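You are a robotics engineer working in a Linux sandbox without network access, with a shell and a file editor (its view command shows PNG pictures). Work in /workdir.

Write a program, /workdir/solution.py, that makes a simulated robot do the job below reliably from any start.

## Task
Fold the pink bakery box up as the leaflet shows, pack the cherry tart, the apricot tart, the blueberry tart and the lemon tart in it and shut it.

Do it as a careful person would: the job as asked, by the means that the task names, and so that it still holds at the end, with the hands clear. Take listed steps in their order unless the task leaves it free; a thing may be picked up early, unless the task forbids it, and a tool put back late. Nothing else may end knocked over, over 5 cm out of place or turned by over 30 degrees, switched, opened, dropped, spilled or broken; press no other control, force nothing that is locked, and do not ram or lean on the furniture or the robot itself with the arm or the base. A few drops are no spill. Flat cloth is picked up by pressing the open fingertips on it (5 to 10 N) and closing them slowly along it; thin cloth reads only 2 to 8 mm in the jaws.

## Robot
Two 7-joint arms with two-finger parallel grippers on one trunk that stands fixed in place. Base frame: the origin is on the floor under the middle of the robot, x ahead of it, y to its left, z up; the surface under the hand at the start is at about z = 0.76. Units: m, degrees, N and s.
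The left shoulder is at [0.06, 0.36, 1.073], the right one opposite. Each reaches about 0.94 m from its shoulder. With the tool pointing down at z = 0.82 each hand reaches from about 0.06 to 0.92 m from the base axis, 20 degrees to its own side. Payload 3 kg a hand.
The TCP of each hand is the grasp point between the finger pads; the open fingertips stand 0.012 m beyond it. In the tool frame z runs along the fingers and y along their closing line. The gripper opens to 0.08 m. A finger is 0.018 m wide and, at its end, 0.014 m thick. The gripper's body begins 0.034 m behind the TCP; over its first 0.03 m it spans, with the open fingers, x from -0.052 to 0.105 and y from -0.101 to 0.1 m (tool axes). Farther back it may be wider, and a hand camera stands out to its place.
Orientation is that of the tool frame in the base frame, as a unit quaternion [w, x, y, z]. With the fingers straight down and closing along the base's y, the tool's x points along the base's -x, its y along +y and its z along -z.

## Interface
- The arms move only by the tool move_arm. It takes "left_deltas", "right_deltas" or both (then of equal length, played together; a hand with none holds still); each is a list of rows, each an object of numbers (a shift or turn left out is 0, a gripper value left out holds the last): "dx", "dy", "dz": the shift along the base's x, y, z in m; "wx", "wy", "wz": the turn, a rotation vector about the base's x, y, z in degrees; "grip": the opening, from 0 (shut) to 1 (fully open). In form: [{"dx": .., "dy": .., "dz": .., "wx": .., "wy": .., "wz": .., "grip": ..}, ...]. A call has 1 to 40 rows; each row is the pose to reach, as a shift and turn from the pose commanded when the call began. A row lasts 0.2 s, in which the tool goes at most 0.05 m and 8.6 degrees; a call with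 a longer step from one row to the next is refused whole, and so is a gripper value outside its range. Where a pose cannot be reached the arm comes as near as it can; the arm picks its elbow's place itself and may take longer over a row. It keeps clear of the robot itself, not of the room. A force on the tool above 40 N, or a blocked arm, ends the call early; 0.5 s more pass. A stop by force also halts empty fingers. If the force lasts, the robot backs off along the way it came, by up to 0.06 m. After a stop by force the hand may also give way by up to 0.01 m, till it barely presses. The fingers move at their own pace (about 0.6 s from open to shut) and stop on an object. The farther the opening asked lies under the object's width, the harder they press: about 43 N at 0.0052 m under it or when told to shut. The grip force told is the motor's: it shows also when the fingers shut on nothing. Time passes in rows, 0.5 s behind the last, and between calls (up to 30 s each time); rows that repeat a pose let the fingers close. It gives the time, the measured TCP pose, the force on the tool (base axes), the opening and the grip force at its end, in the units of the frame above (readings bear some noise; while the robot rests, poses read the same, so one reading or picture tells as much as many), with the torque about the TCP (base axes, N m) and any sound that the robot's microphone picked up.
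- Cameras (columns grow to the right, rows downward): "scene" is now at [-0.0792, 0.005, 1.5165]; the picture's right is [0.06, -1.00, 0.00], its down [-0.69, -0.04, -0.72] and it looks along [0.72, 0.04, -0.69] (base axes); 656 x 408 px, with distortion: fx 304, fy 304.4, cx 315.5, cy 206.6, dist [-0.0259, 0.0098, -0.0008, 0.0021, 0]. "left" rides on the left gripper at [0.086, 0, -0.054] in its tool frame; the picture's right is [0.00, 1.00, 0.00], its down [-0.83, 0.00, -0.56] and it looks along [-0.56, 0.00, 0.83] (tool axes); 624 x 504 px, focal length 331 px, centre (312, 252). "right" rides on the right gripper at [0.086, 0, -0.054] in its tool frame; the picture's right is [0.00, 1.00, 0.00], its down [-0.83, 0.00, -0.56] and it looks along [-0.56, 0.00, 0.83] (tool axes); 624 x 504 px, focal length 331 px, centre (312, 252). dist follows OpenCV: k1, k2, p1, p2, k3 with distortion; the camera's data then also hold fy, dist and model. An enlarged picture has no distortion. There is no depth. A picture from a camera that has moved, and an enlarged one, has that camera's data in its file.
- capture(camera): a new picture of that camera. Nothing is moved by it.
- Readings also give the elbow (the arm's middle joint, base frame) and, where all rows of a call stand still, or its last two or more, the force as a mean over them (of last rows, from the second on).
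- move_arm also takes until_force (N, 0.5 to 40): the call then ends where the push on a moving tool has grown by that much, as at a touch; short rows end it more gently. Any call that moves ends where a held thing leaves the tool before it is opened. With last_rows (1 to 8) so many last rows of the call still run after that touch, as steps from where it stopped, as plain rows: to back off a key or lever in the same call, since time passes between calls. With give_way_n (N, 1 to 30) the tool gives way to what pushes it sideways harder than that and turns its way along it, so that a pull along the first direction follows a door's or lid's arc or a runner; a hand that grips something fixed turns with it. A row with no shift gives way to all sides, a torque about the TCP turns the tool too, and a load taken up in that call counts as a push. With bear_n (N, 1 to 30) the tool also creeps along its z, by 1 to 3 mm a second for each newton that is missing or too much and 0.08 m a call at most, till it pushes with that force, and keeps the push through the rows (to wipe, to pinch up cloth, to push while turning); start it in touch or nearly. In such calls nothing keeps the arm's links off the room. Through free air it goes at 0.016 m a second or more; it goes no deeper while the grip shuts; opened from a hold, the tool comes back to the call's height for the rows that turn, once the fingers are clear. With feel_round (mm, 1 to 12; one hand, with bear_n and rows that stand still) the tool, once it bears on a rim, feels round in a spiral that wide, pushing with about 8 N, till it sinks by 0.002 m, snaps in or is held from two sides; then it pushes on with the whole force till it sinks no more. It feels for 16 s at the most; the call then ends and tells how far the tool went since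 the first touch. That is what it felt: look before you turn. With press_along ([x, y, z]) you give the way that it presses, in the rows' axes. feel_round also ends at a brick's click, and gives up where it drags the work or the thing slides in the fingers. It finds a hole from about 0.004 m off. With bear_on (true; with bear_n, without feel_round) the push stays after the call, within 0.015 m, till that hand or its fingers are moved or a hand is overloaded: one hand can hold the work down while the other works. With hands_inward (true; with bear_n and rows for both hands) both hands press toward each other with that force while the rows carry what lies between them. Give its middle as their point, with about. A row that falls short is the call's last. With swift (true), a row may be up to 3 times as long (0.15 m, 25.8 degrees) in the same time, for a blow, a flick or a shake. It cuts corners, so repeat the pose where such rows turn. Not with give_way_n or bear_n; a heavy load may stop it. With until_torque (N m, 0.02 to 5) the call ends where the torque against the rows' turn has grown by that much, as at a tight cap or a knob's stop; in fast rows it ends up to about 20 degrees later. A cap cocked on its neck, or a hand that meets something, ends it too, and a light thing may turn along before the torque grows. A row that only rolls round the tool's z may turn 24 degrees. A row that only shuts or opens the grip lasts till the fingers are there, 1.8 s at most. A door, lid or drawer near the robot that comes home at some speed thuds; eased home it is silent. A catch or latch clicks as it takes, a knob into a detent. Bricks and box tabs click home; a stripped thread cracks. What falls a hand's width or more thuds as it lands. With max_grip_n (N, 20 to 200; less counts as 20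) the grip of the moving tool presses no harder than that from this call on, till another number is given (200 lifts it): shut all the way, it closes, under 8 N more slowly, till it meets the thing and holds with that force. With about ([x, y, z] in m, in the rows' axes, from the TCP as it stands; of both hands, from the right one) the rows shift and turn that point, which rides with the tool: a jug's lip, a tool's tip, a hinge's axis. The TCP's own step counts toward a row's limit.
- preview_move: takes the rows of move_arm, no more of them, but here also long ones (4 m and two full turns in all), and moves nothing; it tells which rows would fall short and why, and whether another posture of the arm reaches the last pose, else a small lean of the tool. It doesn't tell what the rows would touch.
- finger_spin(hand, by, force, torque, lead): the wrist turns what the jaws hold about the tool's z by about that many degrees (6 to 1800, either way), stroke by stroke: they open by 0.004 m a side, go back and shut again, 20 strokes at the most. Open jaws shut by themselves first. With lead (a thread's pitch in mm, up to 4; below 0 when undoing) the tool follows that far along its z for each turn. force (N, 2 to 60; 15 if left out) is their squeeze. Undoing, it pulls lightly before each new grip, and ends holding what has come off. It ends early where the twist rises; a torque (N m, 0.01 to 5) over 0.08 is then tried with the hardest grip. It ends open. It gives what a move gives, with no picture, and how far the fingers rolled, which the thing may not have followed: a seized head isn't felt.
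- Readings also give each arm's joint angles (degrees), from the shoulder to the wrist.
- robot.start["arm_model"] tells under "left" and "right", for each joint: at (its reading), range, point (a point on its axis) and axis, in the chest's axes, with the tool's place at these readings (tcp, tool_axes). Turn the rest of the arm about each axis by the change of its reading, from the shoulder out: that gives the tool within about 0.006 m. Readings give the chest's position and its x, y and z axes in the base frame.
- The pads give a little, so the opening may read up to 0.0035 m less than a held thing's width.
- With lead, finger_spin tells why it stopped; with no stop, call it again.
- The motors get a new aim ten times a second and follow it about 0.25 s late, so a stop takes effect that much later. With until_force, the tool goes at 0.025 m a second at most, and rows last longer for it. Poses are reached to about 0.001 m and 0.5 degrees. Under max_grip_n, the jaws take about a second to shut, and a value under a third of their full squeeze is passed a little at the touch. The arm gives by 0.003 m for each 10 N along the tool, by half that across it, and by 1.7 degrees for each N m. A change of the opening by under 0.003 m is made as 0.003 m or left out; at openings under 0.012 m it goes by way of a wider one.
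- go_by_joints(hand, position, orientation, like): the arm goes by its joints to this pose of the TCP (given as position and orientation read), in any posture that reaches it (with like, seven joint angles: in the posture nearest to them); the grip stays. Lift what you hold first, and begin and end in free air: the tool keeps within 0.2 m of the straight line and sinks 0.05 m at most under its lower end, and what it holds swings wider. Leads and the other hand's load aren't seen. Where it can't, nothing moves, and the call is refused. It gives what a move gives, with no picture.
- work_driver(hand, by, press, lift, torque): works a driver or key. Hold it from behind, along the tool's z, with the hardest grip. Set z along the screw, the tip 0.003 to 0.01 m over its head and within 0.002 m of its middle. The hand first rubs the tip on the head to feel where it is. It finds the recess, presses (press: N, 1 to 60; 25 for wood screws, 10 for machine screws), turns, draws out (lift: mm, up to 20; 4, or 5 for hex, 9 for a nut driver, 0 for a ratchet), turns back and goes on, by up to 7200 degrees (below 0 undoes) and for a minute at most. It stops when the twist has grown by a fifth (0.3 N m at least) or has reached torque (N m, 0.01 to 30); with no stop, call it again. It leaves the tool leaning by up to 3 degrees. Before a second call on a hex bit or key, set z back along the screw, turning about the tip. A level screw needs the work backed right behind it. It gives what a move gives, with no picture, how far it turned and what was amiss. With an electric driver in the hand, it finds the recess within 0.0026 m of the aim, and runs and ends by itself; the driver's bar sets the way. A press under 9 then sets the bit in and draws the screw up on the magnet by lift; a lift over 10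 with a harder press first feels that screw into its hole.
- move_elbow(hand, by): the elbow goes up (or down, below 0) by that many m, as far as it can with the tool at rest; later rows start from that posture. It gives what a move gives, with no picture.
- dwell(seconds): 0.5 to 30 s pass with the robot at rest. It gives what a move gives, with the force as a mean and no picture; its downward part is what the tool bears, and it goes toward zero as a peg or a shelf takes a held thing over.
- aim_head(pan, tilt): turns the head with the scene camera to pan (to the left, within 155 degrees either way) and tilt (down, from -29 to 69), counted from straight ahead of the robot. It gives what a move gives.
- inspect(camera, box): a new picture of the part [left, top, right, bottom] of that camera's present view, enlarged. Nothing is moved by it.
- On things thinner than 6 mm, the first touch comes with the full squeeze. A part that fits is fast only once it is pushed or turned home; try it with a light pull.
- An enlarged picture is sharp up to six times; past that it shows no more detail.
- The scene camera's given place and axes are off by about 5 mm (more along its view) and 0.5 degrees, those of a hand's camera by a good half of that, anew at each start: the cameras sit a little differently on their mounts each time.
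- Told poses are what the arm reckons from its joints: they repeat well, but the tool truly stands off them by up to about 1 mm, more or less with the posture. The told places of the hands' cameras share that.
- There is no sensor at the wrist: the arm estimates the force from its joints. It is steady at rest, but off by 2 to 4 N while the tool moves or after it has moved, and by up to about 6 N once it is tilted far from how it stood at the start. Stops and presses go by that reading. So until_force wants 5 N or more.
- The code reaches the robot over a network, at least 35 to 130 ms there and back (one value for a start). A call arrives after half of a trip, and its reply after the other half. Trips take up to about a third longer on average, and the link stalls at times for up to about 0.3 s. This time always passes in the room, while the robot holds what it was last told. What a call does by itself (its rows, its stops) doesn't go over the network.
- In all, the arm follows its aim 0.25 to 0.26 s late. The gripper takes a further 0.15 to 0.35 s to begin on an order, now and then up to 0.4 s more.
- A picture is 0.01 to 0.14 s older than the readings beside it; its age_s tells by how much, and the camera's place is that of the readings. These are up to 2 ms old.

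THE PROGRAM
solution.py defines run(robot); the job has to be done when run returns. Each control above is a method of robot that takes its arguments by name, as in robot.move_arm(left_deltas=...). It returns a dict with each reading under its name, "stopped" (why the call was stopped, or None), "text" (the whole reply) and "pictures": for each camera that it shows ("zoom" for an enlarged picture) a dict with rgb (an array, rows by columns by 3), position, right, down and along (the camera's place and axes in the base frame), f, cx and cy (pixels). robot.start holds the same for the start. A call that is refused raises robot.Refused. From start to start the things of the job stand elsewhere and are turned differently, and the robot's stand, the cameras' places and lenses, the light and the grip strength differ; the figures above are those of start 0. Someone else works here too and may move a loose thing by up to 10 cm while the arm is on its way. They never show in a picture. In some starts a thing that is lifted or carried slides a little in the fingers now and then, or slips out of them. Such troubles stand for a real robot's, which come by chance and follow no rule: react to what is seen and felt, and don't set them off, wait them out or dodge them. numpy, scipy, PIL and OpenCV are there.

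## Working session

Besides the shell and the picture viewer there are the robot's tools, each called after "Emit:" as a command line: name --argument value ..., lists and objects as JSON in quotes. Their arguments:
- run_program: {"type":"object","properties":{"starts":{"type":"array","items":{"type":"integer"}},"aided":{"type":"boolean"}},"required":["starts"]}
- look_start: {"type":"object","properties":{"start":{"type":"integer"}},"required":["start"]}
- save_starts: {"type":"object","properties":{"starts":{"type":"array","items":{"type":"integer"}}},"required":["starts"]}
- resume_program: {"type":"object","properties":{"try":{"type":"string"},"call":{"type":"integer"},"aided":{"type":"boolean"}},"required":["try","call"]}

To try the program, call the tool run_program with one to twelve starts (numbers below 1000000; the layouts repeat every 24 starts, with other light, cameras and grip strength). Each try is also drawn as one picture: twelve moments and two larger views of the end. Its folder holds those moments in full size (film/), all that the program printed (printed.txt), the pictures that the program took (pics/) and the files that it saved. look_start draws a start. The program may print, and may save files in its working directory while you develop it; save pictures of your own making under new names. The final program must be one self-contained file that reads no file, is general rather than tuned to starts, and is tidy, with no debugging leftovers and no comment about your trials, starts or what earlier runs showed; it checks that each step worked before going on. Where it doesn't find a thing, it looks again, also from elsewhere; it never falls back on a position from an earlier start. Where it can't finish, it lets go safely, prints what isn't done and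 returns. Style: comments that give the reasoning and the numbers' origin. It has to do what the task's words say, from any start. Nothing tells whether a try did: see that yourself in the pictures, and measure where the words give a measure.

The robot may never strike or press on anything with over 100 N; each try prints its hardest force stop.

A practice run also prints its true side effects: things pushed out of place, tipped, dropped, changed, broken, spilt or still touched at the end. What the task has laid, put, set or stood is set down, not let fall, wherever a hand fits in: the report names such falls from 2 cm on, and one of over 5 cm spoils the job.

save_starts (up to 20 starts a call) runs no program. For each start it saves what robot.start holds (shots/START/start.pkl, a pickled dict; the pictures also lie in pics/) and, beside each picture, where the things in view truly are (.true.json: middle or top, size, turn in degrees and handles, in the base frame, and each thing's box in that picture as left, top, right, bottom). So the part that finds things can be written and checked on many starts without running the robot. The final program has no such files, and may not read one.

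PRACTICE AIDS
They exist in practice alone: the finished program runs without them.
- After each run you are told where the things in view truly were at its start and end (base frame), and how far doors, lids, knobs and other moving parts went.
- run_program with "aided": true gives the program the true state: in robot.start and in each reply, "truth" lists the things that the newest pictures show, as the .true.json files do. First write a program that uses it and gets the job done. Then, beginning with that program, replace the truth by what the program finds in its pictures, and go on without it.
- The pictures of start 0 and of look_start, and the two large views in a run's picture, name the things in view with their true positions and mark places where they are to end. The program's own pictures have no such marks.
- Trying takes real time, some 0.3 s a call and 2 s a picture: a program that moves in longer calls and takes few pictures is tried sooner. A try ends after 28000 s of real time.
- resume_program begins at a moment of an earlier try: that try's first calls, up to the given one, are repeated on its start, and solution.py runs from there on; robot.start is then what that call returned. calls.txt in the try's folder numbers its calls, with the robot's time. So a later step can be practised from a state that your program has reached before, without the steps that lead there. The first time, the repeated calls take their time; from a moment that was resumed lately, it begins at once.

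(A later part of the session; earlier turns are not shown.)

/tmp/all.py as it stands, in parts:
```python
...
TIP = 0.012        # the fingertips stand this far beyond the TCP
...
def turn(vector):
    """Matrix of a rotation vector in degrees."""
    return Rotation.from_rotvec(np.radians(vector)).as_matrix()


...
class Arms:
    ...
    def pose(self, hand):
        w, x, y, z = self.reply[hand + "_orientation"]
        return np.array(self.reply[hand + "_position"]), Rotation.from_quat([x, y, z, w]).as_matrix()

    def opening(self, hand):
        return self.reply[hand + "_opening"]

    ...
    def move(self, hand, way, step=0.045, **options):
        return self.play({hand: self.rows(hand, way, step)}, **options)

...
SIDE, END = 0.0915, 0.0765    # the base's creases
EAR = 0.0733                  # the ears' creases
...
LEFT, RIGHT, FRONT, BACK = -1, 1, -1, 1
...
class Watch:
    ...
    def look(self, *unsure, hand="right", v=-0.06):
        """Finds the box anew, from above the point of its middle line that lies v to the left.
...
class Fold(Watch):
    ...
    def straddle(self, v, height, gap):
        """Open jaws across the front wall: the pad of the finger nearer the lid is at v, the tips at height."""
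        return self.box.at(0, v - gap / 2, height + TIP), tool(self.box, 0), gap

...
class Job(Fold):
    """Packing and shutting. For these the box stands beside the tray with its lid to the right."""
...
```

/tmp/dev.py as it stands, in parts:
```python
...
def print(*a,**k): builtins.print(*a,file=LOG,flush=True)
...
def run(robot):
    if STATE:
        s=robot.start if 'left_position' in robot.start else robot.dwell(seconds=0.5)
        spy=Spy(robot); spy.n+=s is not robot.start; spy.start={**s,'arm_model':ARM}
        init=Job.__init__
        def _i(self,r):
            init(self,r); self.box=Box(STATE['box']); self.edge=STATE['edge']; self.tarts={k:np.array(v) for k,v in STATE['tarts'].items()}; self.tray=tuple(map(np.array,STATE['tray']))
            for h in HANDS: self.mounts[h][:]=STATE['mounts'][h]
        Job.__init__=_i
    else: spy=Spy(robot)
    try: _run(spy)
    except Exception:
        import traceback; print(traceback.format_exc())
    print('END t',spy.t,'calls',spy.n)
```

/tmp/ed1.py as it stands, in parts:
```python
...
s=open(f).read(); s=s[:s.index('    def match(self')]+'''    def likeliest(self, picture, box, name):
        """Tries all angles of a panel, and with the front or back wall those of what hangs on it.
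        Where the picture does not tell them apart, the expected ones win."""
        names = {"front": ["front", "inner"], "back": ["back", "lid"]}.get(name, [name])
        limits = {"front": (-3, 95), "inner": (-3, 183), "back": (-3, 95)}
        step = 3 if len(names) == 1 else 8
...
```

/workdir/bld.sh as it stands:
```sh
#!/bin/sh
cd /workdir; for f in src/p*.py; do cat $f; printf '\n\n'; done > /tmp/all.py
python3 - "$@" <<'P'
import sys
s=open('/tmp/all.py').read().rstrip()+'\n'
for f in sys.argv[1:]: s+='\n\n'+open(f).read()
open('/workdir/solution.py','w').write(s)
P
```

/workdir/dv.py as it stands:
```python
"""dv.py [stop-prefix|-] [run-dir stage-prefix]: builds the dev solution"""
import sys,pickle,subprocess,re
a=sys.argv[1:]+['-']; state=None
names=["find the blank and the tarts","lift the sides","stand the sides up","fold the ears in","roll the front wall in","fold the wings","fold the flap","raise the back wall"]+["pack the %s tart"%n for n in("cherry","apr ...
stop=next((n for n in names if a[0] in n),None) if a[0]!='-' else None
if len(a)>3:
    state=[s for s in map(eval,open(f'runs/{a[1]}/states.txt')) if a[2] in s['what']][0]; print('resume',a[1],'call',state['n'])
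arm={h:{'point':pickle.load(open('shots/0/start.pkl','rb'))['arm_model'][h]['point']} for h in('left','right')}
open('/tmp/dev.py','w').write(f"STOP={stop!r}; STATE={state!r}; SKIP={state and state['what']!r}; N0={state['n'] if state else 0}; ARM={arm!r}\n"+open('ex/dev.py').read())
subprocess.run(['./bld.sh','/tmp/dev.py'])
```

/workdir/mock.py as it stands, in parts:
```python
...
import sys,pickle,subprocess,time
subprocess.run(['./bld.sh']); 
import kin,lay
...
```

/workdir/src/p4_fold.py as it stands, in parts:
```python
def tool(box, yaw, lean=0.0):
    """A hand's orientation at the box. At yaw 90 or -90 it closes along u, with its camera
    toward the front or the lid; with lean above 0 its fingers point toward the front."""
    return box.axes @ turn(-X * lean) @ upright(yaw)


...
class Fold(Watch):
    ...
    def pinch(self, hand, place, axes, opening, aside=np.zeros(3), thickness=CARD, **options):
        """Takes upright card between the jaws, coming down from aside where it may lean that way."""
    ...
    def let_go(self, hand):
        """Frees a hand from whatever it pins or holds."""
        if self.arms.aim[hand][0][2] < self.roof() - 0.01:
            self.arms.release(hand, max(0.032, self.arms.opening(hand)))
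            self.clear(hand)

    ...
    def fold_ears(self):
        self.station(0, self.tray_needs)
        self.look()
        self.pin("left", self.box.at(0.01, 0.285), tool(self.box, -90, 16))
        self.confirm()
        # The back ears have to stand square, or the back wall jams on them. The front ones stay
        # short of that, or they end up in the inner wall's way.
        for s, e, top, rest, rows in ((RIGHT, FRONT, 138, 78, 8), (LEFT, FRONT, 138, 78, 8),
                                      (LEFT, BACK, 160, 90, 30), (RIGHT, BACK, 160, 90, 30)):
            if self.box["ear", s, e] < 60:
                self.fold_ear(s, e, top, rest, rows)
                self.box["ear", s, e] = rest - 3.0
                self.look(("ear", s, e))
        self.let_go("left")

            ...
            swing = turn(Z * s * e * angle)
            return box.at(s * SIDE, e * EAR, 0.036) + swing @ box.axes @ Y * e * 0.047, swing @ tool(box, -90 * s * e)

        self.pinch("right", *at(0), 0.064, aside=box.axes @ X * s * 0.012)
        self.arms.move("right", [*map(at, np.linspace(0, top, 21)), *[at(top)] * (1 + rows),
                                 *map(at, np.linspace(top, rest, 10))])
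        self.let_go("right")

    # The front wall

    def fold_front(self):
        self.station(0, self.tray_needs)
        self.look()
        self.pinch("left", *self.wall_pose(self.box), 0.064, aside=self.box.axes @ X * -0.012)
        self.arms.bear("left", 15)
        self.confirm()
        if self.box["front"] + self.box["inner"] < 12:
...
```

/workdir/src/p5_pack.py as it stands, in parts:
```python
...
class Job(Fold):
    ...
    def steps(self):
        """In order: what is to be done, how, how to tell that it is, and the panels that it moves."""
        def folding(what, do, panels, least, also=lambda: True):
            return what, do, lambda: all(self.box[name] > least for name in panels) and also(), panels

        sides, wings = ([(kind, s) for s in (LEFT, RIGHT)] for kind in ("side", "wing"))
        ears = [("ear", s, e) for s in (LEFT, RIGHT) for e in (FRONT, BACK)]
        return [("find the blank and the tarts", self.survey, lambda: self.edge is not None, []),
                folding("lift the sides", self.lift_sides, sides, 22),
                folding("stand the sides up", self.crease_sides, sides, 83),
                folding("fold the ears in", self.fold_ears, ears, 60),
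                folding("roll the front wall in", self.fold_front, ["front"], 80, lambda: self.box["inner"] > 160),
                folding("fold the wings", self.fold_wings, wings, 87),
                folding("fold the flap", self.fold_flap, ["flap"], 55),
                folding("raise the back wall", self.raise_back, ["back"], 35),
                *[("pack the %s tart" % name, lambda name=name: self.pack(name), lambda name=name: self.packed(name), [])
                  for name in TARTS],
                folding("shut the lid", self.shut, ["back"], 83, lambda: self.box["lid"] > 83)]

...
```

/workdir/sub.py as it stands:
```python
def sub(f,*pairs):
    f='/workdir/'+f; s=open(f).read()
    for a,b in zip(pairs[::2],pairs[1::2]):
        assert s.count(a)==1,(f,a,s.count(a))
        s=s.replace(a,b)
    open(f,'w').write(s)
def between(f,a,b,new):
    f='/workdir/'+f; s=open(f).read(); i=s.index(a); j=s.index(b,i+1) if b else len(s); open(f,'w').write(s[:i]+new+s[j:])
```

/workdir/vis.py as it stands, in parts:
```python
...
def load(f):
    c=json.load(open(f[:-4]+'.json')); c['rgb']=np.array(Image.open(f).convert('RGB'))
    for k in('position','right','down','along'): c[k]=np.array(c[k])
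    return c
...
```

Emit:
resume_program --try "054_start0" --call 133 --aided true

```text
start 0: the program ran to its end; ended at 526 s after 123 calls; force stops 0; side effects: none; picture: runs/055_start0/film.png
truly, at the start (base frame, m): pink bakery box middle [0.686, -0.222, 0.761], turned 2.0 degrees; cherry tart middle [0.727, 0.36, 0.774], turned -85.0 degrees; pink bakery box inside top [0.686, -0.22, 0.763], turned 2.0 degrees; apricot tart middle [0.734, 0.272, 0.774], turned -62.0 degrees; blueberry tart middle [0.655, 0.354, 0.774], turned -39.0 degrees; lemon tart middle [0.662, 0.267, 0.774], turned -16.0 degrees; measure button middle [0.657, 0.497, 0.789], slid to -0.0 (shut 0.0, open 0.003); tin tart tray middle [0.695, 0.313, 0.766], turned -85.0 degrees; laser measure middle [0.675, 0.5, 0.773], turned 8.0 degrees; pink bakery box left back ear middle [0.566, -0.124, 0.761], turned to 0.0 degrees (shut 90.0, open 0.0); pink bakery box left side middle [0.569, -0.226, 0.761], turned to -0.0 degrees (shut 90.0, open 0.0); pink bakery box left lid wing middle [0.573, -0.023, 0.761], turned to 0.0 degrees (shut 90.0, open 0.0); pink bakery box back wall middle [0.683, -0.12, 0.761], turned to -0.0 degrees (shut 90.0, open 0.0); pink bakery box lid middle [0.679, -0.023, 0.761], turned to 0.0 degrees (shut 90.0, open 0.0); pink bakery box left front ear middle [0.573, -0.329, 0.761], turned to -0.0 degrees (shut 90.0, open 0.0); pink bakery box lid flap middle [0.676, 0.07, 0.761], turned to 0.0 degrees (shut 90.0, open 0.0)
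truly, at the end (base frame, m): pink bakery box middle [0.676, -0.223, 0.762], turned 3.0 degrees; cherry tart middle [0.727, 0.36, 0.774], turned -85.0 degrees; pink bakery box inside top [0.676, -0.222, 0.763], turned 3.0 degrees; apricot tart middle [0.734, 0.272, 0.774], turned -62.0 degrees; blueberry tart middle [0.655, 0.354, 0.774], turned -39.0 degrees; lemon tart middle [0.662, 0.267, 0.774], turned -16.0 degrees; pink bakery box left front ear middle [0.617, -0.308, 0.787], turned to 74.3 degrees (shut 90.0, open 0.0); pink bakery box inner wall middle [0.684, -0.376, 0.784], turned to 0.2 degrees (shut 90.0, open 0.0); tin tart tray middle [0.695, 0.313, 0.766], turned -85.0 degrees; pink bakery box wall top middle [0.683, -0.354, 0.767], turned to 32.3 degrees (shut 90.0, open 0.0); pink bakery box lid flap middle [0.661, 0.068, 0.761], turned to 0.0 degrees (shut 90.0, open 0.0); pink bakery box front wall middle [0.681, -0.325, 0.763], turned to 4.0 degrees (shut 90.0, open 0.0); pink bakery box left side middle [0.585, -0.228, 0.787], turned to 89.6 degrees (shut 90.0, open 0.0); pink bakery box left lid wing middle [0.559, -0.027, 0.762], turned to 0.1 degrees (shut 90.0, open 0.0); pink bakery box right front ear middle [0.745, -0.301, 0.789], turned to 74.3 degrees (shut 90.0, open 0.0); measure button middle [0.657, 0.497, 0.789], slid to -0.0 (shut 0.0, open 0.003)
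truly, parts that move: measure button slides from 0 (shut) to 3 (open) mm: -0 at the start, -0 to -0 on the way, -0 at the end; pink bakery box left back ear turns from 90 (shut) to 0 (open) degrees: 0 at the start, -54.2 to 147.5 on the way, 86.8 at the end; pink bakery box left side turns from 90 (shut) to 0 (open) degrees: -0 at the start, -0.1 to 155.1 on the way, 89.6 at the end; pink bakery box left lid wing turns from 90 (shut) to 0 (open) degrees: 0 at the start, 0 to 0.1 on the way, 0.1 at the end; pink bakery box back wall turns from 90 (shut) to 0 (open) degrees: -0 at the start, -0.6 to -0 on the way, -0 at the end; pink bakery box lid turns from 90 (shut) to 0 (open) degrees: 0 at the start, -0.1 to 0 on the way, -0 at the end; pink bakery box left front ear turns from 90 (shut) to 0 (open) degrees: -0 at the start, -53.8 to 78 on the way, 74.3 at the end; pink bakery box lid flap turns from 90 (shut) to 0 (open) degrees: 0 at the start, 0 to 0.3 on the way, 0 at the end
```

```bash
cd /workdir && cut -c1-230 runs/055_start0/log.txt; awk '$1>=141 && $1<=172' runs/055_start0/trace.txt | cut -c1-150
```

```text
== roll the front wall in call 133 t 0
 look 135 (0.663 -0.224 2.2) s0.91 err 1.3 -1.0 0.2 tilt 0 rfe=79/74
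 look 141 (0.666 -0.224 2.6) s0.93 err 0.9 -0.6 -0.4 tilt 0 rfe=78/74
  edge -1.6 146
 look 154 (0.666 -0.222 2.6) s0.94 err 0.3 0.1 0.6 tilt 0 *front=1/-0 inner=11 rfe=78/74
  edge -1.1 161
Trying to roll the front wall in: the inner wall did not close up.
 look 176 (0.668 -0.223 2.5) s0.93 err 1.7 -0.1 0.5 tilt 0 *front=4/2 inner=27/27 rfe=78/74
 look 178 (0.668 -0.223 2.5) s0.91 err 1.6 -0.2 0.5 tilt 0 rfe=78/74
 look 184 (0.670 -0.223 2.6) s0.94 err 1.8 -0.3 -0.4 tilt 0 
  edge 5.2 189
Trying to roll the front wall in: the inner wall did not close up.
 look 204 (0.671 -0.224 2.7) s0.92 err 2.0 -1.5 -0.3 tilt 0 *front=4/3 inner=31/29 rfe=78/74
 look 206 (0.671 -0.223 2.7) s0.93 err 1.8 -1.2 -0.3 tilt 0 rfe=78/74
 look 212 (0.673 -0.223 2.9) s0.94 err 1.4 -1.1 -0.1 tilt 0 
  edge 6.5 217
Trying to roll the front wall in: the inner wall did not close up.
 look 232 (0.674 -0.224 2.8) s0.93 err 1.3 -0.8 -0.2 tilt 0 *front=5/3 inner=32/32
 look 234 (0.674 -0.224 2.8) s0.94 err 1.2 -0.6 -0.2 tilt 0 
 look 240 (0.677 -0.224 3.1) s0.94 err 0.9 -0.8 0.1 tilt 0 
Trying to roll the front wall in: the inner wall did not close up.
Stopped: could not roll the front wall in. Not done: roll the front wall in; fold the wings; fold the flap; raise the back wall; pack the cherry tart; pack the apricot tart; pack the blueberry tart; pack the lemon tart; shut the l
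END t 526.0 calls 256
142 316.9 r fly<travel<pry_front<fold_front<_a 7 [0.6758, -0.43, 0.8221] [-0.2, 0.3, 3.5] 0.0 33.4 q7 -9
143 318.1 r fly<touch_edge<_t<pry_front<fold_front<_a 3 [0.6749, -0.4279, 0.7799] [1.2, 2.0, 4.4] 0.0 33.1 q7 -8
144 319.5 r touch_edge<_t<pry_front<fold_front<_a 1 [0.6749, -0.4277, 0.7721] [1.5, 0.6, 4.0] 0.0 33.2 q7 -8
145 322.2 r shift<feel<touch_edge<_t<pry_front<fold_front 11 [0.6752, -0.4193, 0.7721] [0.7, -1.8, 4.3] 0.0 33.2 q7 -7
146 323.0 r shift<touch_edge<_t<pry_front<fold_front<_a 1 [0.6752, -0.419, 0.7716] [2.0, -6.3, 4.5] 0.0 32.7 q7 -7
147 326.1 r pry_front<fold_front<_a 12 [0.6758, -0.4119, 0.791] [4.5, -9.2, 3.7] 0.0 33.1 q7 2
148 329.1 r pry_front<fold_front<_a 12 [0.6751, -0.4038, 0.8103] [3.0, -11.0, 5.6] 0.0 33.4 q7 11
149 332.1 r pry_front<fold_front<_a 12 [0.6743, -0.3889, 0.8278] [2.1, -5.2, 4.8] 0.0 33.3 q7 20
150 333.7 r shift<pry_front<fold_front<_a 4 [0.675, -0.4166, 0.827] [0.0, 0.5, 3.4] 0.0 33.1 q7 18
151 335.2 r fly<pry_front<fold_front<_a 4 [0.6746, -0.4142, 0.8369] [2.8, 1.1, 3.1] 0.0 33.5 q7 -9
152 336.6 r rise<clear<view<look<_l<fold_front<_a 4 [0.6744, -0.4142, 0.8716] [1.9, 0.7, 2.2] 0.0 33.6 q7 -9
153 338.2 r fly<view<view<look<_l<fold_front 5 [0.6988, -0.2835, 1.0474] [-0.2, 0.8, 2.5] 0.0 33.4 q7 7
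155 340.7 r fly<travel<stand_front<fold_front<_a 7 [0.6761, -0.4452, 0.8327] [1.3, 0.3, 4.8] 0.036 0.0 q7 -12
156 341.9 r fly<touch_edge<_t<stand_front<fold_front<_a 3 [0.6763, -0.4437, 0.7808] [-0.1, -1.0, 4.7] 0.036 0.1 q7 -11
157 343.4 r touch_edge<_t<stand_front<fold_front<_a 1 [0.6757, -0.4437, 0.7718] [0.5, 0.8, 4.5] 0.036 0.1 q7 -12
158 344.4 r shift<feel<touch_edge<_t<stand_front<fold_front 11 [0.6759, -0.4435, 0.772] [-0.2, 0.8, 4.3] 0.036 0.0 q7 -11
159 345.2 r shift<touch_edge<_t<stand_front<fold_front<_a 1 [0.6763, -0.4393, 0.7718] [0.4, 0.3, 3.6] 0.036 0.0 q7 -11
160 346.1 r shift<touch_edge<_t<stand_front<fold_front<_a 1 [0.6759, -0.4363, 0.7727] [0.9, -4.0, 4.6] 0.0356 0.1 q7 -11
161 347.0 r shift<touch_edge<_t<stand_front<fold_front<_a 1 [0.6765, -0.4351, 0.7732] [1.3, -6.1, 4.1] 0.0353 0.0 q7 -11
162 355.7 r stand_front<fold_front<_a 40 [0.6704, -0.3272, 0.8599] [0.8, 0.1, 2.7] 0.036 0.1 q7 0
163 359.5 r stand_front<fold_front<_a 16 [0.669, -0.292, 0.8253] [2.2, 0.8, 4.9] 0.05 0.1 q7 4
164 361.3 r tuck_front<fold_front<_a 6 [0.6691, -0.2845, 0.8135] [1.4, 1.0, 4.6] 0.0529 0.1 q7 5
165 363.0 r tuck_front<fold_front<_a 5 [0.6687, -0.2791, 0.8018] [1.5, 1.0, 3.8] 0.0371 0.1 q7 5
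166 364.6 r tuck_front<fold_front<_a 5 [0.6691, -0.2836, 0.7911] [-1.3, 3.0, 4.1] 0.0293 0.0 q7 5
167 366.4 r tuck_front<fold_front<_a 3 [0.6688, -0.2906, 0.7917] [1.2, 4.7, 2.1] 0.0133 0.0 q7 4
168 367.4 r latch_front<fold_front<_a 2 [0.6684, -0.2904, 0.7932] [0.3, 3.5, 0.5] 0.0 29.9 q7 4
169 368.3 r shift<latch_front<fold_front<_a 1 [0.6686, -0.2903, 0.7948] [1.2, 2.8, 0.9] 0.0 30.0 q7 4
170 369.7 r release<let_go<withdraw<_a 2 [0.6685, -0.2903, 0.795] [1.0, 2.5, 1.1] 0.032 0.1 q7 4
171 371.4 r rise<clear<let_go<withdraw<_a 5 [0.6684, -0.2909, 0.8718] [1.0, 0.5, 2.9] 0.032 0.0 q7 4
172 372.9 l release<let_go<withdraw<_a 2 [0.5703, -0.1831, 0.7925] [-0.7, 0.0, 1.1] 0.0319 0.0 q7 -56
```

```bash
cd /workdir && python3 - <<'E'
from sub import *
between('src/p4_fold.py','''        # The back ears have to stand square''','    # The front wall','''        # An ear that is short of square reaches over the end wall's panel and keeps it from rising.
        for ear in (("ear", RIGHT, FRONT), ("ear", LEFT, FRONT), ("ear", LEFT, BACK), ("ear", RIGHT, BACK)):
            if self.box[ear] < 77:
                self.fold_ear(ear, 155 if ear[2] == FRONT else 160)
                self.box[ear] = 86.0
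                self.look(ear)
        self.let_go("left")

    def fold_ear(self, ear, top):
        """Pinches an ear from above, swings it round its upright crease to top and waits there."""
        box, (_, s, e) = self.box, ear

        def at(angle):
            swing = turn(Z * s * e * angle)
            return box.at(s * SIDE, e * EAR, 0.036) + swing @ box.axes @ Y * e * 0.047, swing @ tool(box, -90 * s * e)

        first = box[ear] if box[ear] > 20 else 0
        if first:
            self.pinch("right", *at(first), 0.04)
        else:
            self.pinch("right", *at(0), 0.064, aside=box.axes @ X * s * 0.012)
        self.arms.move("right", [*map(at, np.linspace(first, top, 21)), *[at(top)] * 30, *map(at, np.linspace(top, 89, 10))])
        self.let_go("right")

''')
sub('src/p5_pack.py','self.fold_ears, ears, 60','self.fold_ears, ears, 77')
E
python3 dv.py - 054_start0 "ears"
```

```text
resume 054_start0 call 89
```

Emit:
resume_program --try "054_start0" --call 89 --aided true

```text
start 0: the program ran to its end; ended at 521 s after 167 calls; force stops 2, the hardest at 47 N; side effects: bakery box front is still touched; bakery box inner is still touched; bakery box does not stay where it was left; picture: runs/056_start0/film.png
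truly, at the start (base frame, m): pink bakery box middle [0.686, -0.222, 0.761], turned 2.0 degrees; cherry tart middle [0.727, 0.36, 0.774], turned -85.0 degrees; pink bakery box inside top [0.686, -0.22, 0.763], turned 2.0 degrees; apricot tart middle [0.734, 0.272, 0.774], turned -62.0 degrees; blueberry tart middle [0.655, 0.354, 0.774], turned -39.0 degrees; lemon tart middle [0.662, 0.267, 0.774], turned -16.0 degrees; measure button middle [0.657, 0.497, 0.789], slid to -0.0 (shut 0.0, open 0.003); tin tart tray middle [0.695, 0.313, 0.766], turned -85.0 degrees; laser measure middle [0.675, 0.5, 0.773], turned 8.0 degrees; pink bakery box left back ear middle [0.566, -0.124, 0.761], turned to 0.0 degrees (shut 90.0, open 0.0); pink bakery box left side middle [0.569, -0.226, 0.761], turned to -0.0 degrees (shut 90.0, open 0.0); pink bakery box left lid wing middle [0.573, -0.023, 0.761], turned to 0.0 degrees (shut 90.0, open 0.0); pink bakery box back wall middle [0.683, -0.12, 0.761], turned to -0.0 degrees (shut 90.0, open 0.0); pink bakery box lid middle [0.679, -0.023, 0.761], turned to 0.0 degrees (shut 90.0, open 0.0); pink bakery box left front ear middle [0.573, -0.329, 0.761], turned to -0.0 degrees (shut 90.0, open 0.0); pink bakery box lid flap middle [0.676, 0.07, 0.761], turned to 0.0 degrees (shut 90.0, open 0.0)
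truly, at the end (base frame, m): pink bakery box middle [0.437, -0.429, 0.941], turned 59.0 degrees; cherry tart middle [0.727, 0.36, 0.774], turned -85.0 degrees; pink bakery box inside top [0.435, -0.428, 0.941], turned 59.0 degrees; apricot tart middle [0.734, 0.272, 0.774], turned -62.0 degrees; blueberry tart middle [0.655, 0.354, 0.774], turned -39.0 degrees; lemon tart middle [0.662, 0.267, 0.774], turned -16.0 degrees; pink bakery box front wall middle [0.497, -0.469, 1.013], turned to -9.3 degrees (shut 90.0, open 0.0); pink bakery box inner wall middle [0.499, -0.471, 1.038], turned to 149.8 degrees (shut 90.0, open 0.0); pink bakery box wall top middle [0.517, -0.482, 1.03], turned to -26.2 degrees (shut 90.0, open 0.0); pink bakery box right front ear middle [0.495, -0.394, 1.016], turned to 87.8 degrees (shut 90.0, open 0.0); pink bakery box left front ear middle [0.428, -0.502, 1.012], turned to 88.1 degrees (shut 90.0, open 0.0); pink bakery box right side middle [0.468, -0.341, 0.962], turned to 88.1 degrees (shut 90.0, open 0.0); pink bakery box left side middle [0.372, -0.499, 0.955], turned to 86.6 degrees (shut 90.0, open 0.0); pink bakery box right back ear middle [0.411, -0.337, 0.907], turned to 86.1 degrees (shut 90.0, open 0.0); pink bakery box left back ear middle [0.343, -0.446, 0.902], turned to 86.0 degrees (shut 90.0, open 0.0); pink bakery box back wall middle [0.376, -0.389, 0.87], turned to 10.3 degrees (shut 90.0, open 0.0)
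truly, parts that move: measure button slides from 0 (shut) to 3 (open) mm: -0 at the start, -0 to -0 on the way, -0 at the end; pink bakery box left back ear turns from 90 (shut) to 0 (open) degrees: 0 at the start, -54.2 to 147.7 on the way, 86 at the end; pink bakery box left side turns from 90 (shut) to 0 (open) degrees: -0 at the start, -0.1 to 155.1 on the way, 86.6 at the end; pink bakery box left lid wing turns from 90 (shut) to 0 (open) degrees: 0 at the start, 0 to 2.2 on the way, 1.3 at the end; pink bakery box back wall turns from 90 (shut) to 0 (open) degrees: -0 at the start, -0.5 to 35.3 on the way, 10.3 at the end; pink bakery box lid turns from 90 (shut) to 0 (open) degrees: 0 at the start, -0.1 to 0 on the way, -0 at the end; pink bakery box left front ear turns from 90 (shut) to 0 (open) degrees: -0 at the start, -53.8 to 149.2 on the way, 88.1 at the end; pink bakery box lid flap turns from 90 (shut) to 0 (open) degrees: 0 at the start, 0 to 0.4 on the way, -0 at the end
```

```bash
cd /workdir && cut -c1-260 runs/056_start0/log.txt; awk '$1>=141 && $1<=185' runs/056_start0/trace.txt | cut -c1-150
```

```text
== fold the ears in call 89 t 0
 look 91 (0.657 -0.223 1.2) s0.97 err 1.1 -0.9 0.2 tilt 0 
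 look 97 (0.657 -0.223 1.2) s0.97 err 1.1 -1.0 0.2 tilt 0 
 look 106 (0.660 -0.224 1.5) s0.93 err 1.6 -1.3 0.5 tilt 0 *rfe=90/88
 look 115 (0.660 -0.225 1.4) s0.91 err 0.9 -1.2 0.4 tilt 0 *lfe=89
 look 124 (0.662 -0.227 1.4) s0.90 err 2.5 -1.6 0.4 tilt 0 *lbe=86/87
 look 133 (0.663 -0.228 1.8) s0.90 err 2.0 -1.8 -0.2 tilt 0 *rbe=85/87
== roll the front wall in call 135 t 314
 look 137 (0.661 -0.224 1.9) s0.88 err 0.8 -1.2 -0.1 tilt 0 
 look 143 (0.663 -0.224 2.4) s0.90 err 0.7 -1.7 0.4 tilt 0 rfe=91/88
  edge -2.1 148
 look 156 (0.663 -0.222 2.4) s0.91 err 1.4 -0.2 0.4 tilt 0 *front=0/0 inner=10
  edge -0.3 161
 look 186 (0.664 -0.222 2.3) s0.96 err 1.1 -0.1 0.3 tilt 0 *front=51/52 inner=116/116
 look 190 (0.664 -0.223 2.4) s0.91 err 0.9 -0.7 0.4 tilt 0 
 look 196 (0.666 -0.222 2.8) s0.95 err 1.1 -1.3 -0.2 tilt 0 
  >> 200 r tuck_front<fold_front<_a ['stopped in row 5 (right hand): the force on the tool passed its limit at 47 N (the readings are from after the stop); the commande']
Trying to roll the front wall in: stopped in row 5 (right hand): the force on the tool passed its limit at 47 N (the readings are from after the stop).
 look 207 (0.667 -0.221 3.2) s0.89 err 1.3 -0.3 0.2 tilt 0 *front=48/52 inner=77/73
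 look 209 (0.668 -0.222 3.2) s0.90 err 1.5 -0.5 0.2 tilt 0 front=48/52 inner=77/73
 look 215 (0.670 -0.222 3.5) s0.91 err 1.1 -0.8 0.5 tilt 0 front=48/52 inner=77/73
  >> 221 r tuck_front<fold_front<_a ['stopped in row 3 (right hand): the force on the tool passed its limit at 46 N (the readings are from after the stop); the commande']
Trying to roll the front wall in: stopped in row 3 (right hand): the force on the tool passed its limit at 46 N (the readings are from after the stop).
 look 228 (0.671 -0.220 3.9) s0.98 err 1.4 -0.9 -0.1 tilt 0 *front=49/52 inner=91/91
 look 230 (0.672 -0.220 3.9) s0.99 err 1.8 -0.9 -0.1 tilt 0 
 look 236 (0.674 -0.220 4.3) s0.98 err 1.1 -2.0 0.3 tilt 0 
Trying to roll the front wall in: the inner wall did not close up.
Stopped: could not roll the front wall in. Not done: roll the front wall in; fold the wings; fold the flap; raise the back wall; pack the cherry tart; pack the apricot tart; pack the blueberry tart; pack the lemon tart; shut the lid.
END t 521.3 calls 256
141 323.9 l shift<bear<fold_front<_a 1 [0.5681, -0.1835, 0.797] [-4.5, 0.6, 14.2] 0.0029 43.2 q7 -56
142 324.7 r fly<view<view<look<_l<confirm<fold_front 1 [0.6927, -0.2846, 1.0469] [2.1, 1.1, 4.4] 0.0 33.3 q7 7
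144 327.1 r fly<travel<pry_front<fold_front<_a 7 [0.6709, -0.4284, 0.8219] [1.9, 0.8, 1.0] 0.0 33.8 q7 -7
145 328.4 r fly<touch_edge<_t<pry_front<fold_front<_a 3 [0.6719, -0.4293, 0.7801] [-0.4, 0.4, 4.7] 0.0 33.4 q7 -7
146 329.4 r touch_edge<_t<pry_front<fold_front<_a 1 [0.6717, -0.4281, 0.7718] [0.2, -0.5, 5.7] 0.0 33.3 q7 -7
147 331.8 r shift<feel<touch_edge<_t<pry_front<fold_front 11 [0.6713, -0.4187, 0.7718] [1.5, -2.7, 8.3] 0.0 33.7 q7 -6
148 332.6 r shift<touch_edge<_t<pry_front<fold_front<_a 1 [0.6713, -0.4186, 0.7718] [2.0, -5.7, 8.4] 0.0 33.7 q7 -6
149 335.7 r pry_front<fold_front<_a 12 [0.6708, -0.4128, 0.7899] [4.6, -7.8, 3.9] 0.0 33.1 q7 4
150 338.7 r pry_front<fold_front<_a 12 [0.6707, -0.4035, 0.8092] [4.5, -10.0, 4.2] 0.0 33.3 q7 13
151 341.8 r pry_front<fold_front<_a 12 [0.67, -0.3912, 0.8265] [2.1, -7.9, 6.6] 0.0 33.4 q7 22
152 343.2 r shift<pry_front<fold_front<_a 4 [0.6712, -0.4173, 0.8267] [0.0, 1.1, 4.5] 0.0 33.2 q7 19
153 344.6 r fly<pry_front<fold_front<_a 4 [0.671, -0.4137, 0.8369] [1.0, 0.8, 1.5] 0.0 33.6 q7 -8
154 346.1 r rise<clear<view<look<_l<fold_front<_a 4 [0.671, -0.4139, 0.8719] [1.6, -1.7, 3.2] 0.0 33.3 q7 -8
155 348.5 r fly<view<view<look<_l<fold_front 5 [0.6957, -0.284, 1.047] [0.3, 2.1, 2.2] 0.0 33.7 q7 7
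157 351.8 r fly<travel<stand_front<fold_front<_a 7 [0.6726, -0.4439, 0.8329] [1.7, -0.1, 3.1] 0.036 0.1 q7 -10
158 353.0 r fly<touch_edge<_t<stand_front<fold_front<_a 3 [0.6725, -0.4451, 0.78] [1.4, 1.8, 5.8] 0.036 0.0 q7 -10
159 354.0 r touch_edge<_t<stand_front<fold_front<_a 1 [0.6735, -0.4452, 0.7718] [-0.6, 2.1, 6.9] 0.0362 0.9 q7 -11
160 356.1 r shift<feel<touch_edge<_t<stand_front<fold_front 11 [0.6723, -0.4373, 0.772] [0.0, 0.9, 5.4] 0.0358 0.0 q7 -10
161 356.9 r shift<touch_edge<_t<stand_front<fold_front<_a 1 [0.6724, -0.4364, 0.7718] [-0.8, -5.8, 5.8] 0.0356 0.0 q7 -10
162 365.6 r stand_front<fold_front<_a 40 [0.6683, -0.3318, 0.8608] [2.9, -0.7, 4.4] 0.0358 0.0 q7 1
163 369.6 r stand_front<fold_front<_a 17 [0.6664, -0.291, 0.8266] [0.7, 0.9, 7.6] 0.0502 0.2 q7 5
164 371.5 r tuck_front<fold_front<_a 6 [0.666, -0.2839, 0.8151] [1.2, -0.7, 7.5] 0.0533 0.0 q7 6
165 373.1 r tuck_front<fold_front<_a 5 [0.6658, -0.2813, 0.8062] [1.0, -5.5, 14.0] 0.0374 3.2 q7 6
166 375.6 r tuck_front<fold_front<_a 5 [0.667, -0.2845, 0.7941] [3.0, -3.2, 10.3] 0.0292 5.2 q7 6
167 376.8 r tuck_front<fold_front<_a 3 [0.6672, -0.2893, 0.7944] [2.0, 1.3, 7.8] 0.0187 37.6 q7 4
168 377.9 r latch_front<fold_front<_a 2 [0.6663, -0.2902, 0.7945] [2.3, 0.0, 6.1] 0.0185 36.7 q7 4
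169 378.7 r shift<latch_front<fold_front<_a 1 [0.6663, -0.2905, 0.7946] [2.1, 1.5, 3.0] 0.0184 35.9 q7 4
170 379.5 r shift<latch_front<fold_front<_a 1 [0.6665, -0.2906, 0.7956] [2.1, 0.3, 1.2] 0.0178 33.9 q7 4
171 380.4 r shift<latch_front<fold_front<_a 1 [0.6668, -0.2905, 0.7967] [1.9, 0.1, -0.7] 0.0173 30.5 q7 4
172 381.2 r shift<latch_front<fold_front<_a 1 [0.6664, -0.2909, 0.7981] [2.8, -0.9, -0.8] 0.0164 27.0 q7 4
173 382.7 r shift<latch_front<fold_front<_a 1 [0.6672, -0.2936, 0.7994] [4.4, -8.0, -1.4] 0.0092 43.1 q7 5
174 384.8 r latch_front<fold_front<_a 2 [0.6671, -0.2914, 0.8008] [2.4, -0.7, 4.0] 0.0146 4.6 q7 5
175 386.4 r latch_front<fold_front<_a 5 [0.6683, -0.2911, 0.7933] [-0.8, -2.5, 15.2] 0.0153 7.6 q7 5
176 388.3 r shift<feel<latch_front<fold_front<_a 7 [0.668, -0.2917, 0.7898] [2.8, -0.3, 3.2] 0.0148 9.2 q7 4
177 390.5 r latch_front<fold_front<_a 8 [0.6679, -0.292, 0.7888] [-2.2, -1.8, 17.3] 0.0149 9.5 q7 5
178 391.8 r grip<latch_front<fold_front<_a 2 [0.6683, -0.2938, 0.7887] [-0.8, -6.4, 16.0] 0.0097 18.1 q7 5
179 394.8 r latch_front<fold_front<_a 12 [0.6683, -0.292, 0.7813] [-3.7, -4.9, 24.6] 0.014 10.9 q7 5
180 397.1 r latch_front<fold_front<_a 8 [0.6684, -0.2921, 0.7813] [-1.2, -4.4, 17.9] 0.014 11.1 q7 5
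181 398.5 r grip<latch_front<fold_front<_a 2 [0.6684, -0.2923, 0.7813] [-1.0, -5.0, 21.0] 0.0133 22.5 q7 5
182 401.6 r latch_front<fold_front<_a 12 [0.6686, -0.2934, 0.7812] [-4.3, -5.6, 24.7] 0.0106 43.0 q7 6
183 402.6 r release<let_go<fold_front<_a 2 [0.6665, -0.2893, 0.7815] [1.5, 5.0, 5.3] 0.0319 1.3 q7 5
184 404.4 r rise<clear<let_go<fold_front<_a 6 [0.666, -0.2906, 0.8611] [2.1, 0.7, 3.7] 0.0317 0.1 q7 5
185 406.1 r fly<view<view<look<_l<fold_front 5 [0.6964, -0.2822, 1.0476] [0.5, 2.5, 2.0] 0.0 33.5 q7 7
```

View /workdir/runs/056_start0/film.png

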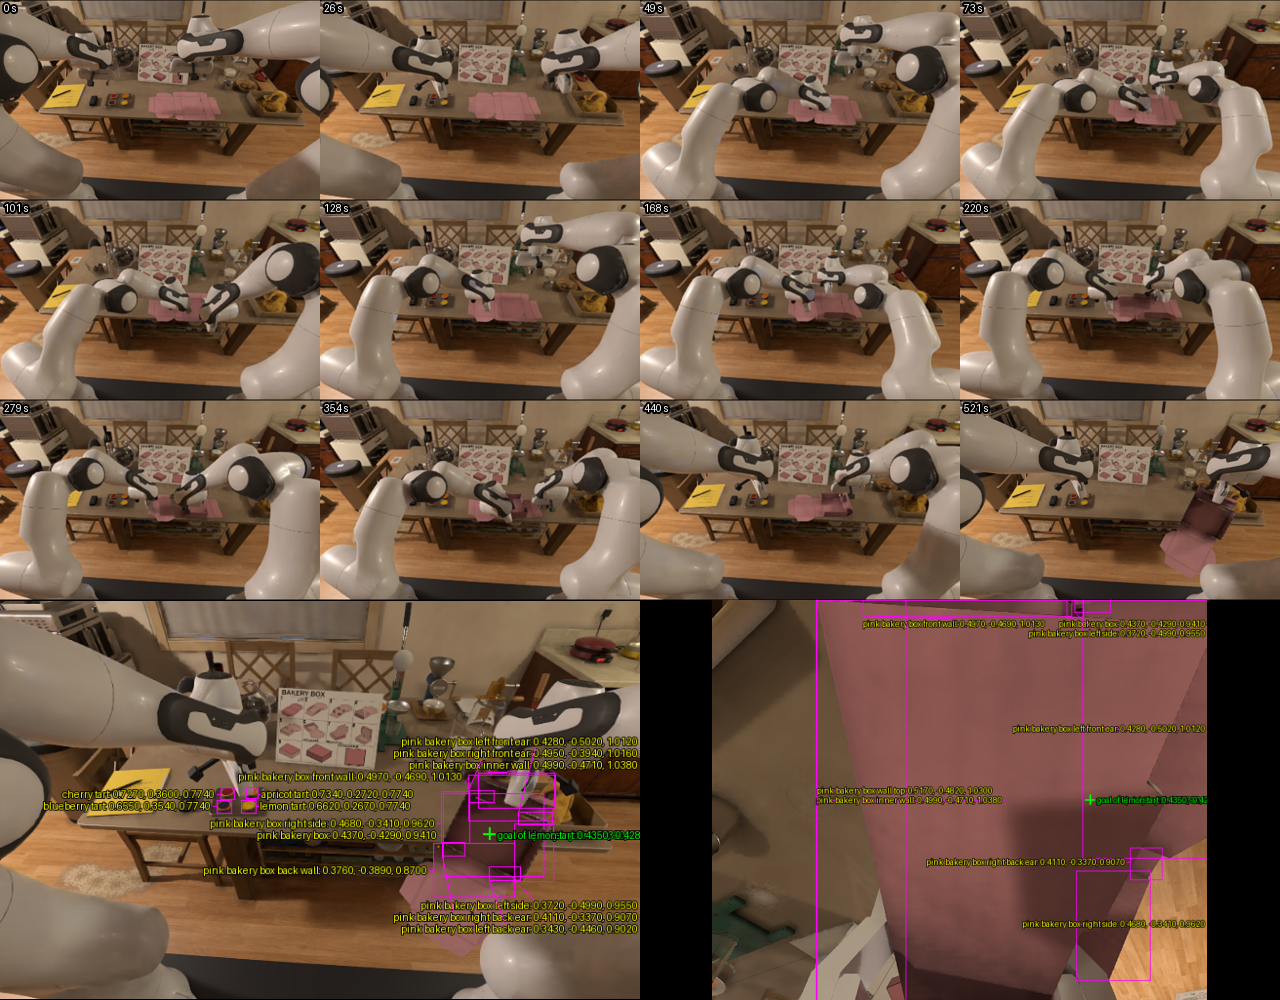

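```bash
cd /workdir
cat > xp.py <<'E'
"""xp.py run-dir stage 'box changes dict' file : experiment build; file defines go(j,a,peek)"""
import sys,pickle,subprocess
run,stage,ch,fn=sys.argv[1:5]
state=[s for s in map(eval,open(f'runs/{run}/states.txt')) if stage in s['what']][0]; state['box'].update(eval(ch))
arm={h:{'point':pickle.load(open('shots/0/start.pkl','rb'))['arm_model'][h]['point']} for h in('left','right')}
open('/tmp/dev.py','w').write(f"STOP=None; STATE={state!r}; SKIP=None; N0=0; ARM={arm!r}\n"+open('ex/dev.py').read()+open(fn).read()+'''
def _run(spy):
    j=Job(spy); a=j.arms
    def peek(label='',hand='right',names=('front wall','wall top','inner wall')):
        r=a.reply; t=spy.capture(camera=hand)['truth']; t=t['things'] if isinstance(t,dict) else t
        T={x['name'].replace('pink bakery box','').strip():x for x in t}
        print(label,'uvz',((a.pose(hand)[0]-j.box.at(0,0))@j.box.axes*1e3).round(1),'F',r[hand+'_force'],'op',r[hand+'_opening'],r[hand+'_grasp_force'],'clk',a.clicks,[T[n]['now'] if n in T else None for n in names],(T['']['centre'],T['']['tilt']) if '' in T else '')
    go(j,a,peek)
''')
subprocess.run(['./bld.sh','/tmp/dev.py'])
E
cat > ex/x1.py <<'E'
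def go(j,a,peek):
    axes=tool(j.box,0); at=lambda h:(j.box.at(0,-0.0727,h+TIP),axes); D=[0,0,-1]
    peek('start')
    a.move('right',[j.straddle(v,h,v+0.0785) for v,h in((-0.053,0.017),(-0.054,0.014),(-0.055,0.011),(-0.056,0.009))]); peek('low')
    a.move('right',[(j.box.at(0,-0.068,0.009+TIP),axes,0.0)]*2,max_grip_n=45); peek('sq')
    for k in range(8):
        a.move('right',[(j.box.at(0,-0.0785+a.opening('right')/2,0.0105+0.0015*k+TIP),axes,0.0)]); peek('rise')
        if a.opening('right')<0.0115: break
    a.move('right',[(*at(0.0105+0.0015*k-0.002),0.0)]*2); peek('closed')
    a.move('right',[(*a.aim['right'],0.0)]*8,bear_n=25,press_along=D,max_grip_n=20); peek('bear20')
    a.move('right',[(*a.aim['right'],0.013)]*12,bear_n=25,press_along=D,max_grip_n=200); peek('ease')
    a.move('right',[(*a.aim['right'],0.0)]*8,bear_n=25,press_along=D,max_grip_n=45); peek('sq2')
    a.move('right',[(*a.aim['right'],0.013)]*12,bear_n=25,press_along=D,max_grip_n=200); peek('ease2')
    a.move('right',[(*a.aim['right'],0.02)]*6,bear_n=25,press_along=D); peek('open')
    a.pressing['right']=25; j.let_go('right'); peek('up')
E
python3 xp.py 056_start0 front "dict(x=.663,y=-.222,yaw=2.4)" ex/x1.py; python3 - <<'E'
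import pickle; d=pickle.load(open('/workdir/runs/056_start0/v0186.pkl','rb')); print({k:d['box'][k] for k in('x','y','yaw')})
E
```

```text
{'x': np.float64(0.6634053367791131), 'y': np.float64(-0.22222985434621645), 'yaw': np.float64(2.359604199636146)}
```

Emit:
resume_program --try "056_start0" --call 166 --aided true

```text
start 0: the program ran to its end; ended at 405 s after 33 calls; force stops 0; side effects: bakery box left side is still touched; picture: runs/057_start0/film.png
truly, at the start (base frame, m): pink bakery box middle [0.686, -0.222, 0.761], turned 2.0 degrees; cherry tart middle [0.727, 0.36, 0.774], turned -85.0 degrees; pink bakery box inside top [0.686, -0.22, 0.763], turned 2.0 degrees; apricot tart middle [0.734, 0.272, 0.774], turned -62.0 degrees; blueberry tart middle [0.655, 0.354, 0.774], turned -39.0 degrees; lemon tart middle [0.662, 0.267, 0.774], turned -16.0 degrees; measure button middle [0.657, 0.497, 0.789], slid to -0.0 (shut 0.0, open 0.003); tin tart tray middle [0.695, 0.313, 0.766], turned -85.0 degrees; laser measure middle [0.675, 0.5, 0.773], turned 8.0 degrees; pink bakery box left back ear middle [0.566, -0.124, 0.761], turned to 0.0 degrees (shut 90.0, open 0.0); pink bakery box left side middle [0.569, -0.226, 0.761], turned to -0.0 degrees (shut 90.0, open 0.0); pink bakery box left lid wing middle [0.573, -0.023, 0.761], turned to 0.0 degrees (shut 90.0, open 0.0); pink bakery box back wall middle [0.683, -0.12, 0.761], turned to -0.0 degrees (shut 90.0, open 0.0); pink bakery box lid middle [0.679, -0.023, 0.761], turned to 0.0 degrees (shut 90.0, open 0.0); pink bakery box left front ear middle [0.573, -0.329, 0.761], turned to -0.0 degrees (shut 90.0, open 0.0); pink bakery box lid flap middle [0.676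, 0.07, 0.761], turned to 0.0 degrees (shut 90.0, open 0.0)
truly, at the end (base frame, m): pink bakery box middle [0.663, -0.222, 0.761], turned 2.0 degrees; pink bakery box inside top [0.663, -0.22, 0.763], turned 2.0 degrees; apricot tart middle [0.734, 0.272, 0.774], turned -62.0 degrees; blueberry tart middle [0.655, 0.354, 0.774], turned -39.0 degrees; lemon tart middle [0.662, 0.267, 0.774], turned -16.0 degrees; pink bakery box left side middle [0.571, -0.225, 0.787], turned to 89.6 degrees (shut 90.0, open 0.0); pink bakery box left back ear middle [0.597, -0.149, 0.787], turned to 86.8 degrees (shut 90.0, open 0.0); pink bakery box wall top middle [0.666, -0.295, 0.812], turned to 91.1 degrees (shut 90.0, open 0.0); pink bakery box inner wall middle [0.666, -0.291, 0.787], turned to 88.1 degrees (shut 90.0, open 0.0); pink bakery box front wall middle [0.666, -0.298, 0.787], turned to 89.4 degrees (shut 90.0, open 0.0); pink bakery box right front ear middle [0.728, -0.292, 0.787], turned to 89.6 degrees (shut 90.0, open 0.0); pink bakery box left front ear middle [0.604, -0.298, 0.787], turned to 89.6 degrees (shut 90.0, open 0.0); pink bakery box back wall middle [0.659, -0.119, 0.762], turned to 0.0 degrees (shut 90.0, open 0.0); pink bakery box right side middle [0.755, -0.218, 0.787], turned to 89.4 degrees (shut 90.0, open 0.0); pink bakery box right back ear middle [0.723, -0.144, 0.787], turned to 86.9 degrees (shut 90.0, open 0.0); pink bakery box left lid wing middle [0.548, -0.024, 0.762], turned to 0.1 degrees (shut 90.0, open 0.0)
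truly, parts that move: measure button slides from 0 (shut) to 3 (open) mm: -0 at the start, -0 to -0 on the way, -0 at the end; pink bakery box left back ear turns from 90 (shut) to 0 (open) degrees: 0 at the start, -26.3 to 147.7 on the way, 86.8 at the end; pink bakery box left side turns from 90 (shut) to 0 (open) degrees: -0 at the start, -0 to 91.5 on the way, 89.6 at the end; pink bakery box left lid wing turns from 90 (shut) to 0 (open) degrees: 0 at the start, 0 to 0.1 on the way, 0.1 at the end; pink bakery box back wall turns from 90 (shut) to 0 (open) degrees: -0 at the start, -0.5 to -0 on the way, 0 at the end; pink bakery box lid turns from 90 (shut) to 0 (open) degrees: 0 at the start, -0.1 to 0 on the way, -0 at the end; pink bakery box left front ear turns from 90 (shut) to 0 (open) degrees: -0 at the start, -26 to 149.2 on the way, 89.6 at the end; pink bakery box lid flap turns from 90 (shut) to 0 (open) degrees: 0 at the start, 0 to 0.4 on the way, -0 at the end
```

```bash
cd /workdir && cut -c1-260 runs/057_start0/log.txt
```

```text
start uvz [  1.3 -62.6  33. ] F [3.0, -3.2, 10.3] op 0.0292 5.9 clk 0 [90.5, 97.7, 48.3] ([0.663, -0.221, 0.761], 0)
  >> 2 r go<_run_code<_run_module_as_main ['stopped in row 3 (right hand): the held thing left the tool; the commanded pose is now the measured one']
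low uvz [  1.4 -66.   30.2] F [-6.0, 2.1, 23.5] op 0.0225 10.0 clk 0 [90.3, 97.5, 59.7] ([0.663, -0.221, 0.761], 0)
sq uvz [  1.5 -66.8  30. ] F [-3.6, 1.7, 19.9] op 0.0203 41.5 clk 0 [90.3, 90.3, 69.8] ([0.663, -0.221, 0.761], 0)
rise uvz [  1.6 -67.2  30.1] F [-3.6, 2.4, 20.6] op 0.0196 38.5 clk 0 [90.3, 87.6, 73.8] ([0.663, -0.221, 0.761], 0)
rise uvz [  1.7 -67.5  30.2] F [-2.6, 3.2, 16.6] op 0.0191 36.7 clk 0 [90.3, 85.3, 77.2] ([0.663, -0.221, 0.761], 0)
rise uvz [  1.7 -67.7  30.2] F [-0.1, 2.0, 13.9] op 0.0185 34.2 clk 0 [90.5, 83.0, 80.3] ([0.663, -0.221, 0.761], 0)
rise uvz [  1.8 -68.   30.3] F [1.9, 1.9, 10.5] op 0.018 30.9 clk 0 [90.5, 81.0, 83.3] ([0.663, -0.221, 0.761], 0)
rise uvz [  1.6 -68.4  30.2] F [2.3, 2.3, 7.8] op 0.0175 28.8 clk 0 [90.5, 79.5, 85.7] ([0.663, -0.221, 0.761], 0)
rise uvz [  1.  -72.4  31.1] F [1.8, -4.1, 6.2] op 0.0092 42.9 clk 0 [90.4, 70.7, 109.4] ([0.662, -0.221, 0.761], 0)
closed uvz [  1.1 -72.6  31.1] F [3.1, 0.6, 9.5] op 0.0092 42.7 clk 0 [90.0, 71.0, 109.1] ([0.662, -0.221, 0.761], 0)
  >> 21 r go<_run_code<_run_module_as_main ['heard: click, click']
bear20 uvz [  1.3 -72.8  29.9] F [-4.5, 0.5, 24.5] op 0.0094 22.6 clk 2 [90.0, 80.8, 99.7] ([0.662, -0.221, 0.761], 0)
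ease uvz [  1.2 -71.8  18. ] F [-8.2, 0.4, 26.2] op 0.0133 0.0 clk 2 [89.6, 90.2, 89.0] ([0.663, -0.221, 0.761], 0)
sq2 uvz [  1.6 -72.7  17.9] F [-7.3, -1.2, 24.4] op 0.0094 43.0 clk 2 [89.9, 91.5, 89.2] ([0.663, -0.221, 0.761], 0)
ease2 uvz [  1.8 -72.5  17.8] F [-8.3, -1.8, 26.4] op 0.0133 0.1 clk 2 [90.1, 91.1, 88.1] ([0.663, -0.221, 0.761], 0)
open uvz [  1.9 -72.4  17.8] F [-7.0, -1.7, 24.5] op 0.0203 0.0 clk 2 [90.1, 91.1, 88.1] ([0.663, -0.221, 0.761], 0)
up uvz [ -0.6 -72.5 100.7] F [2.2, 1.8, 1.7] op 0.0322 0.0 clk 2 [89.4, 91.1, 88.1] ([0.663, -0.222, 0.762], 0)
END t 404.8 calls 33
```

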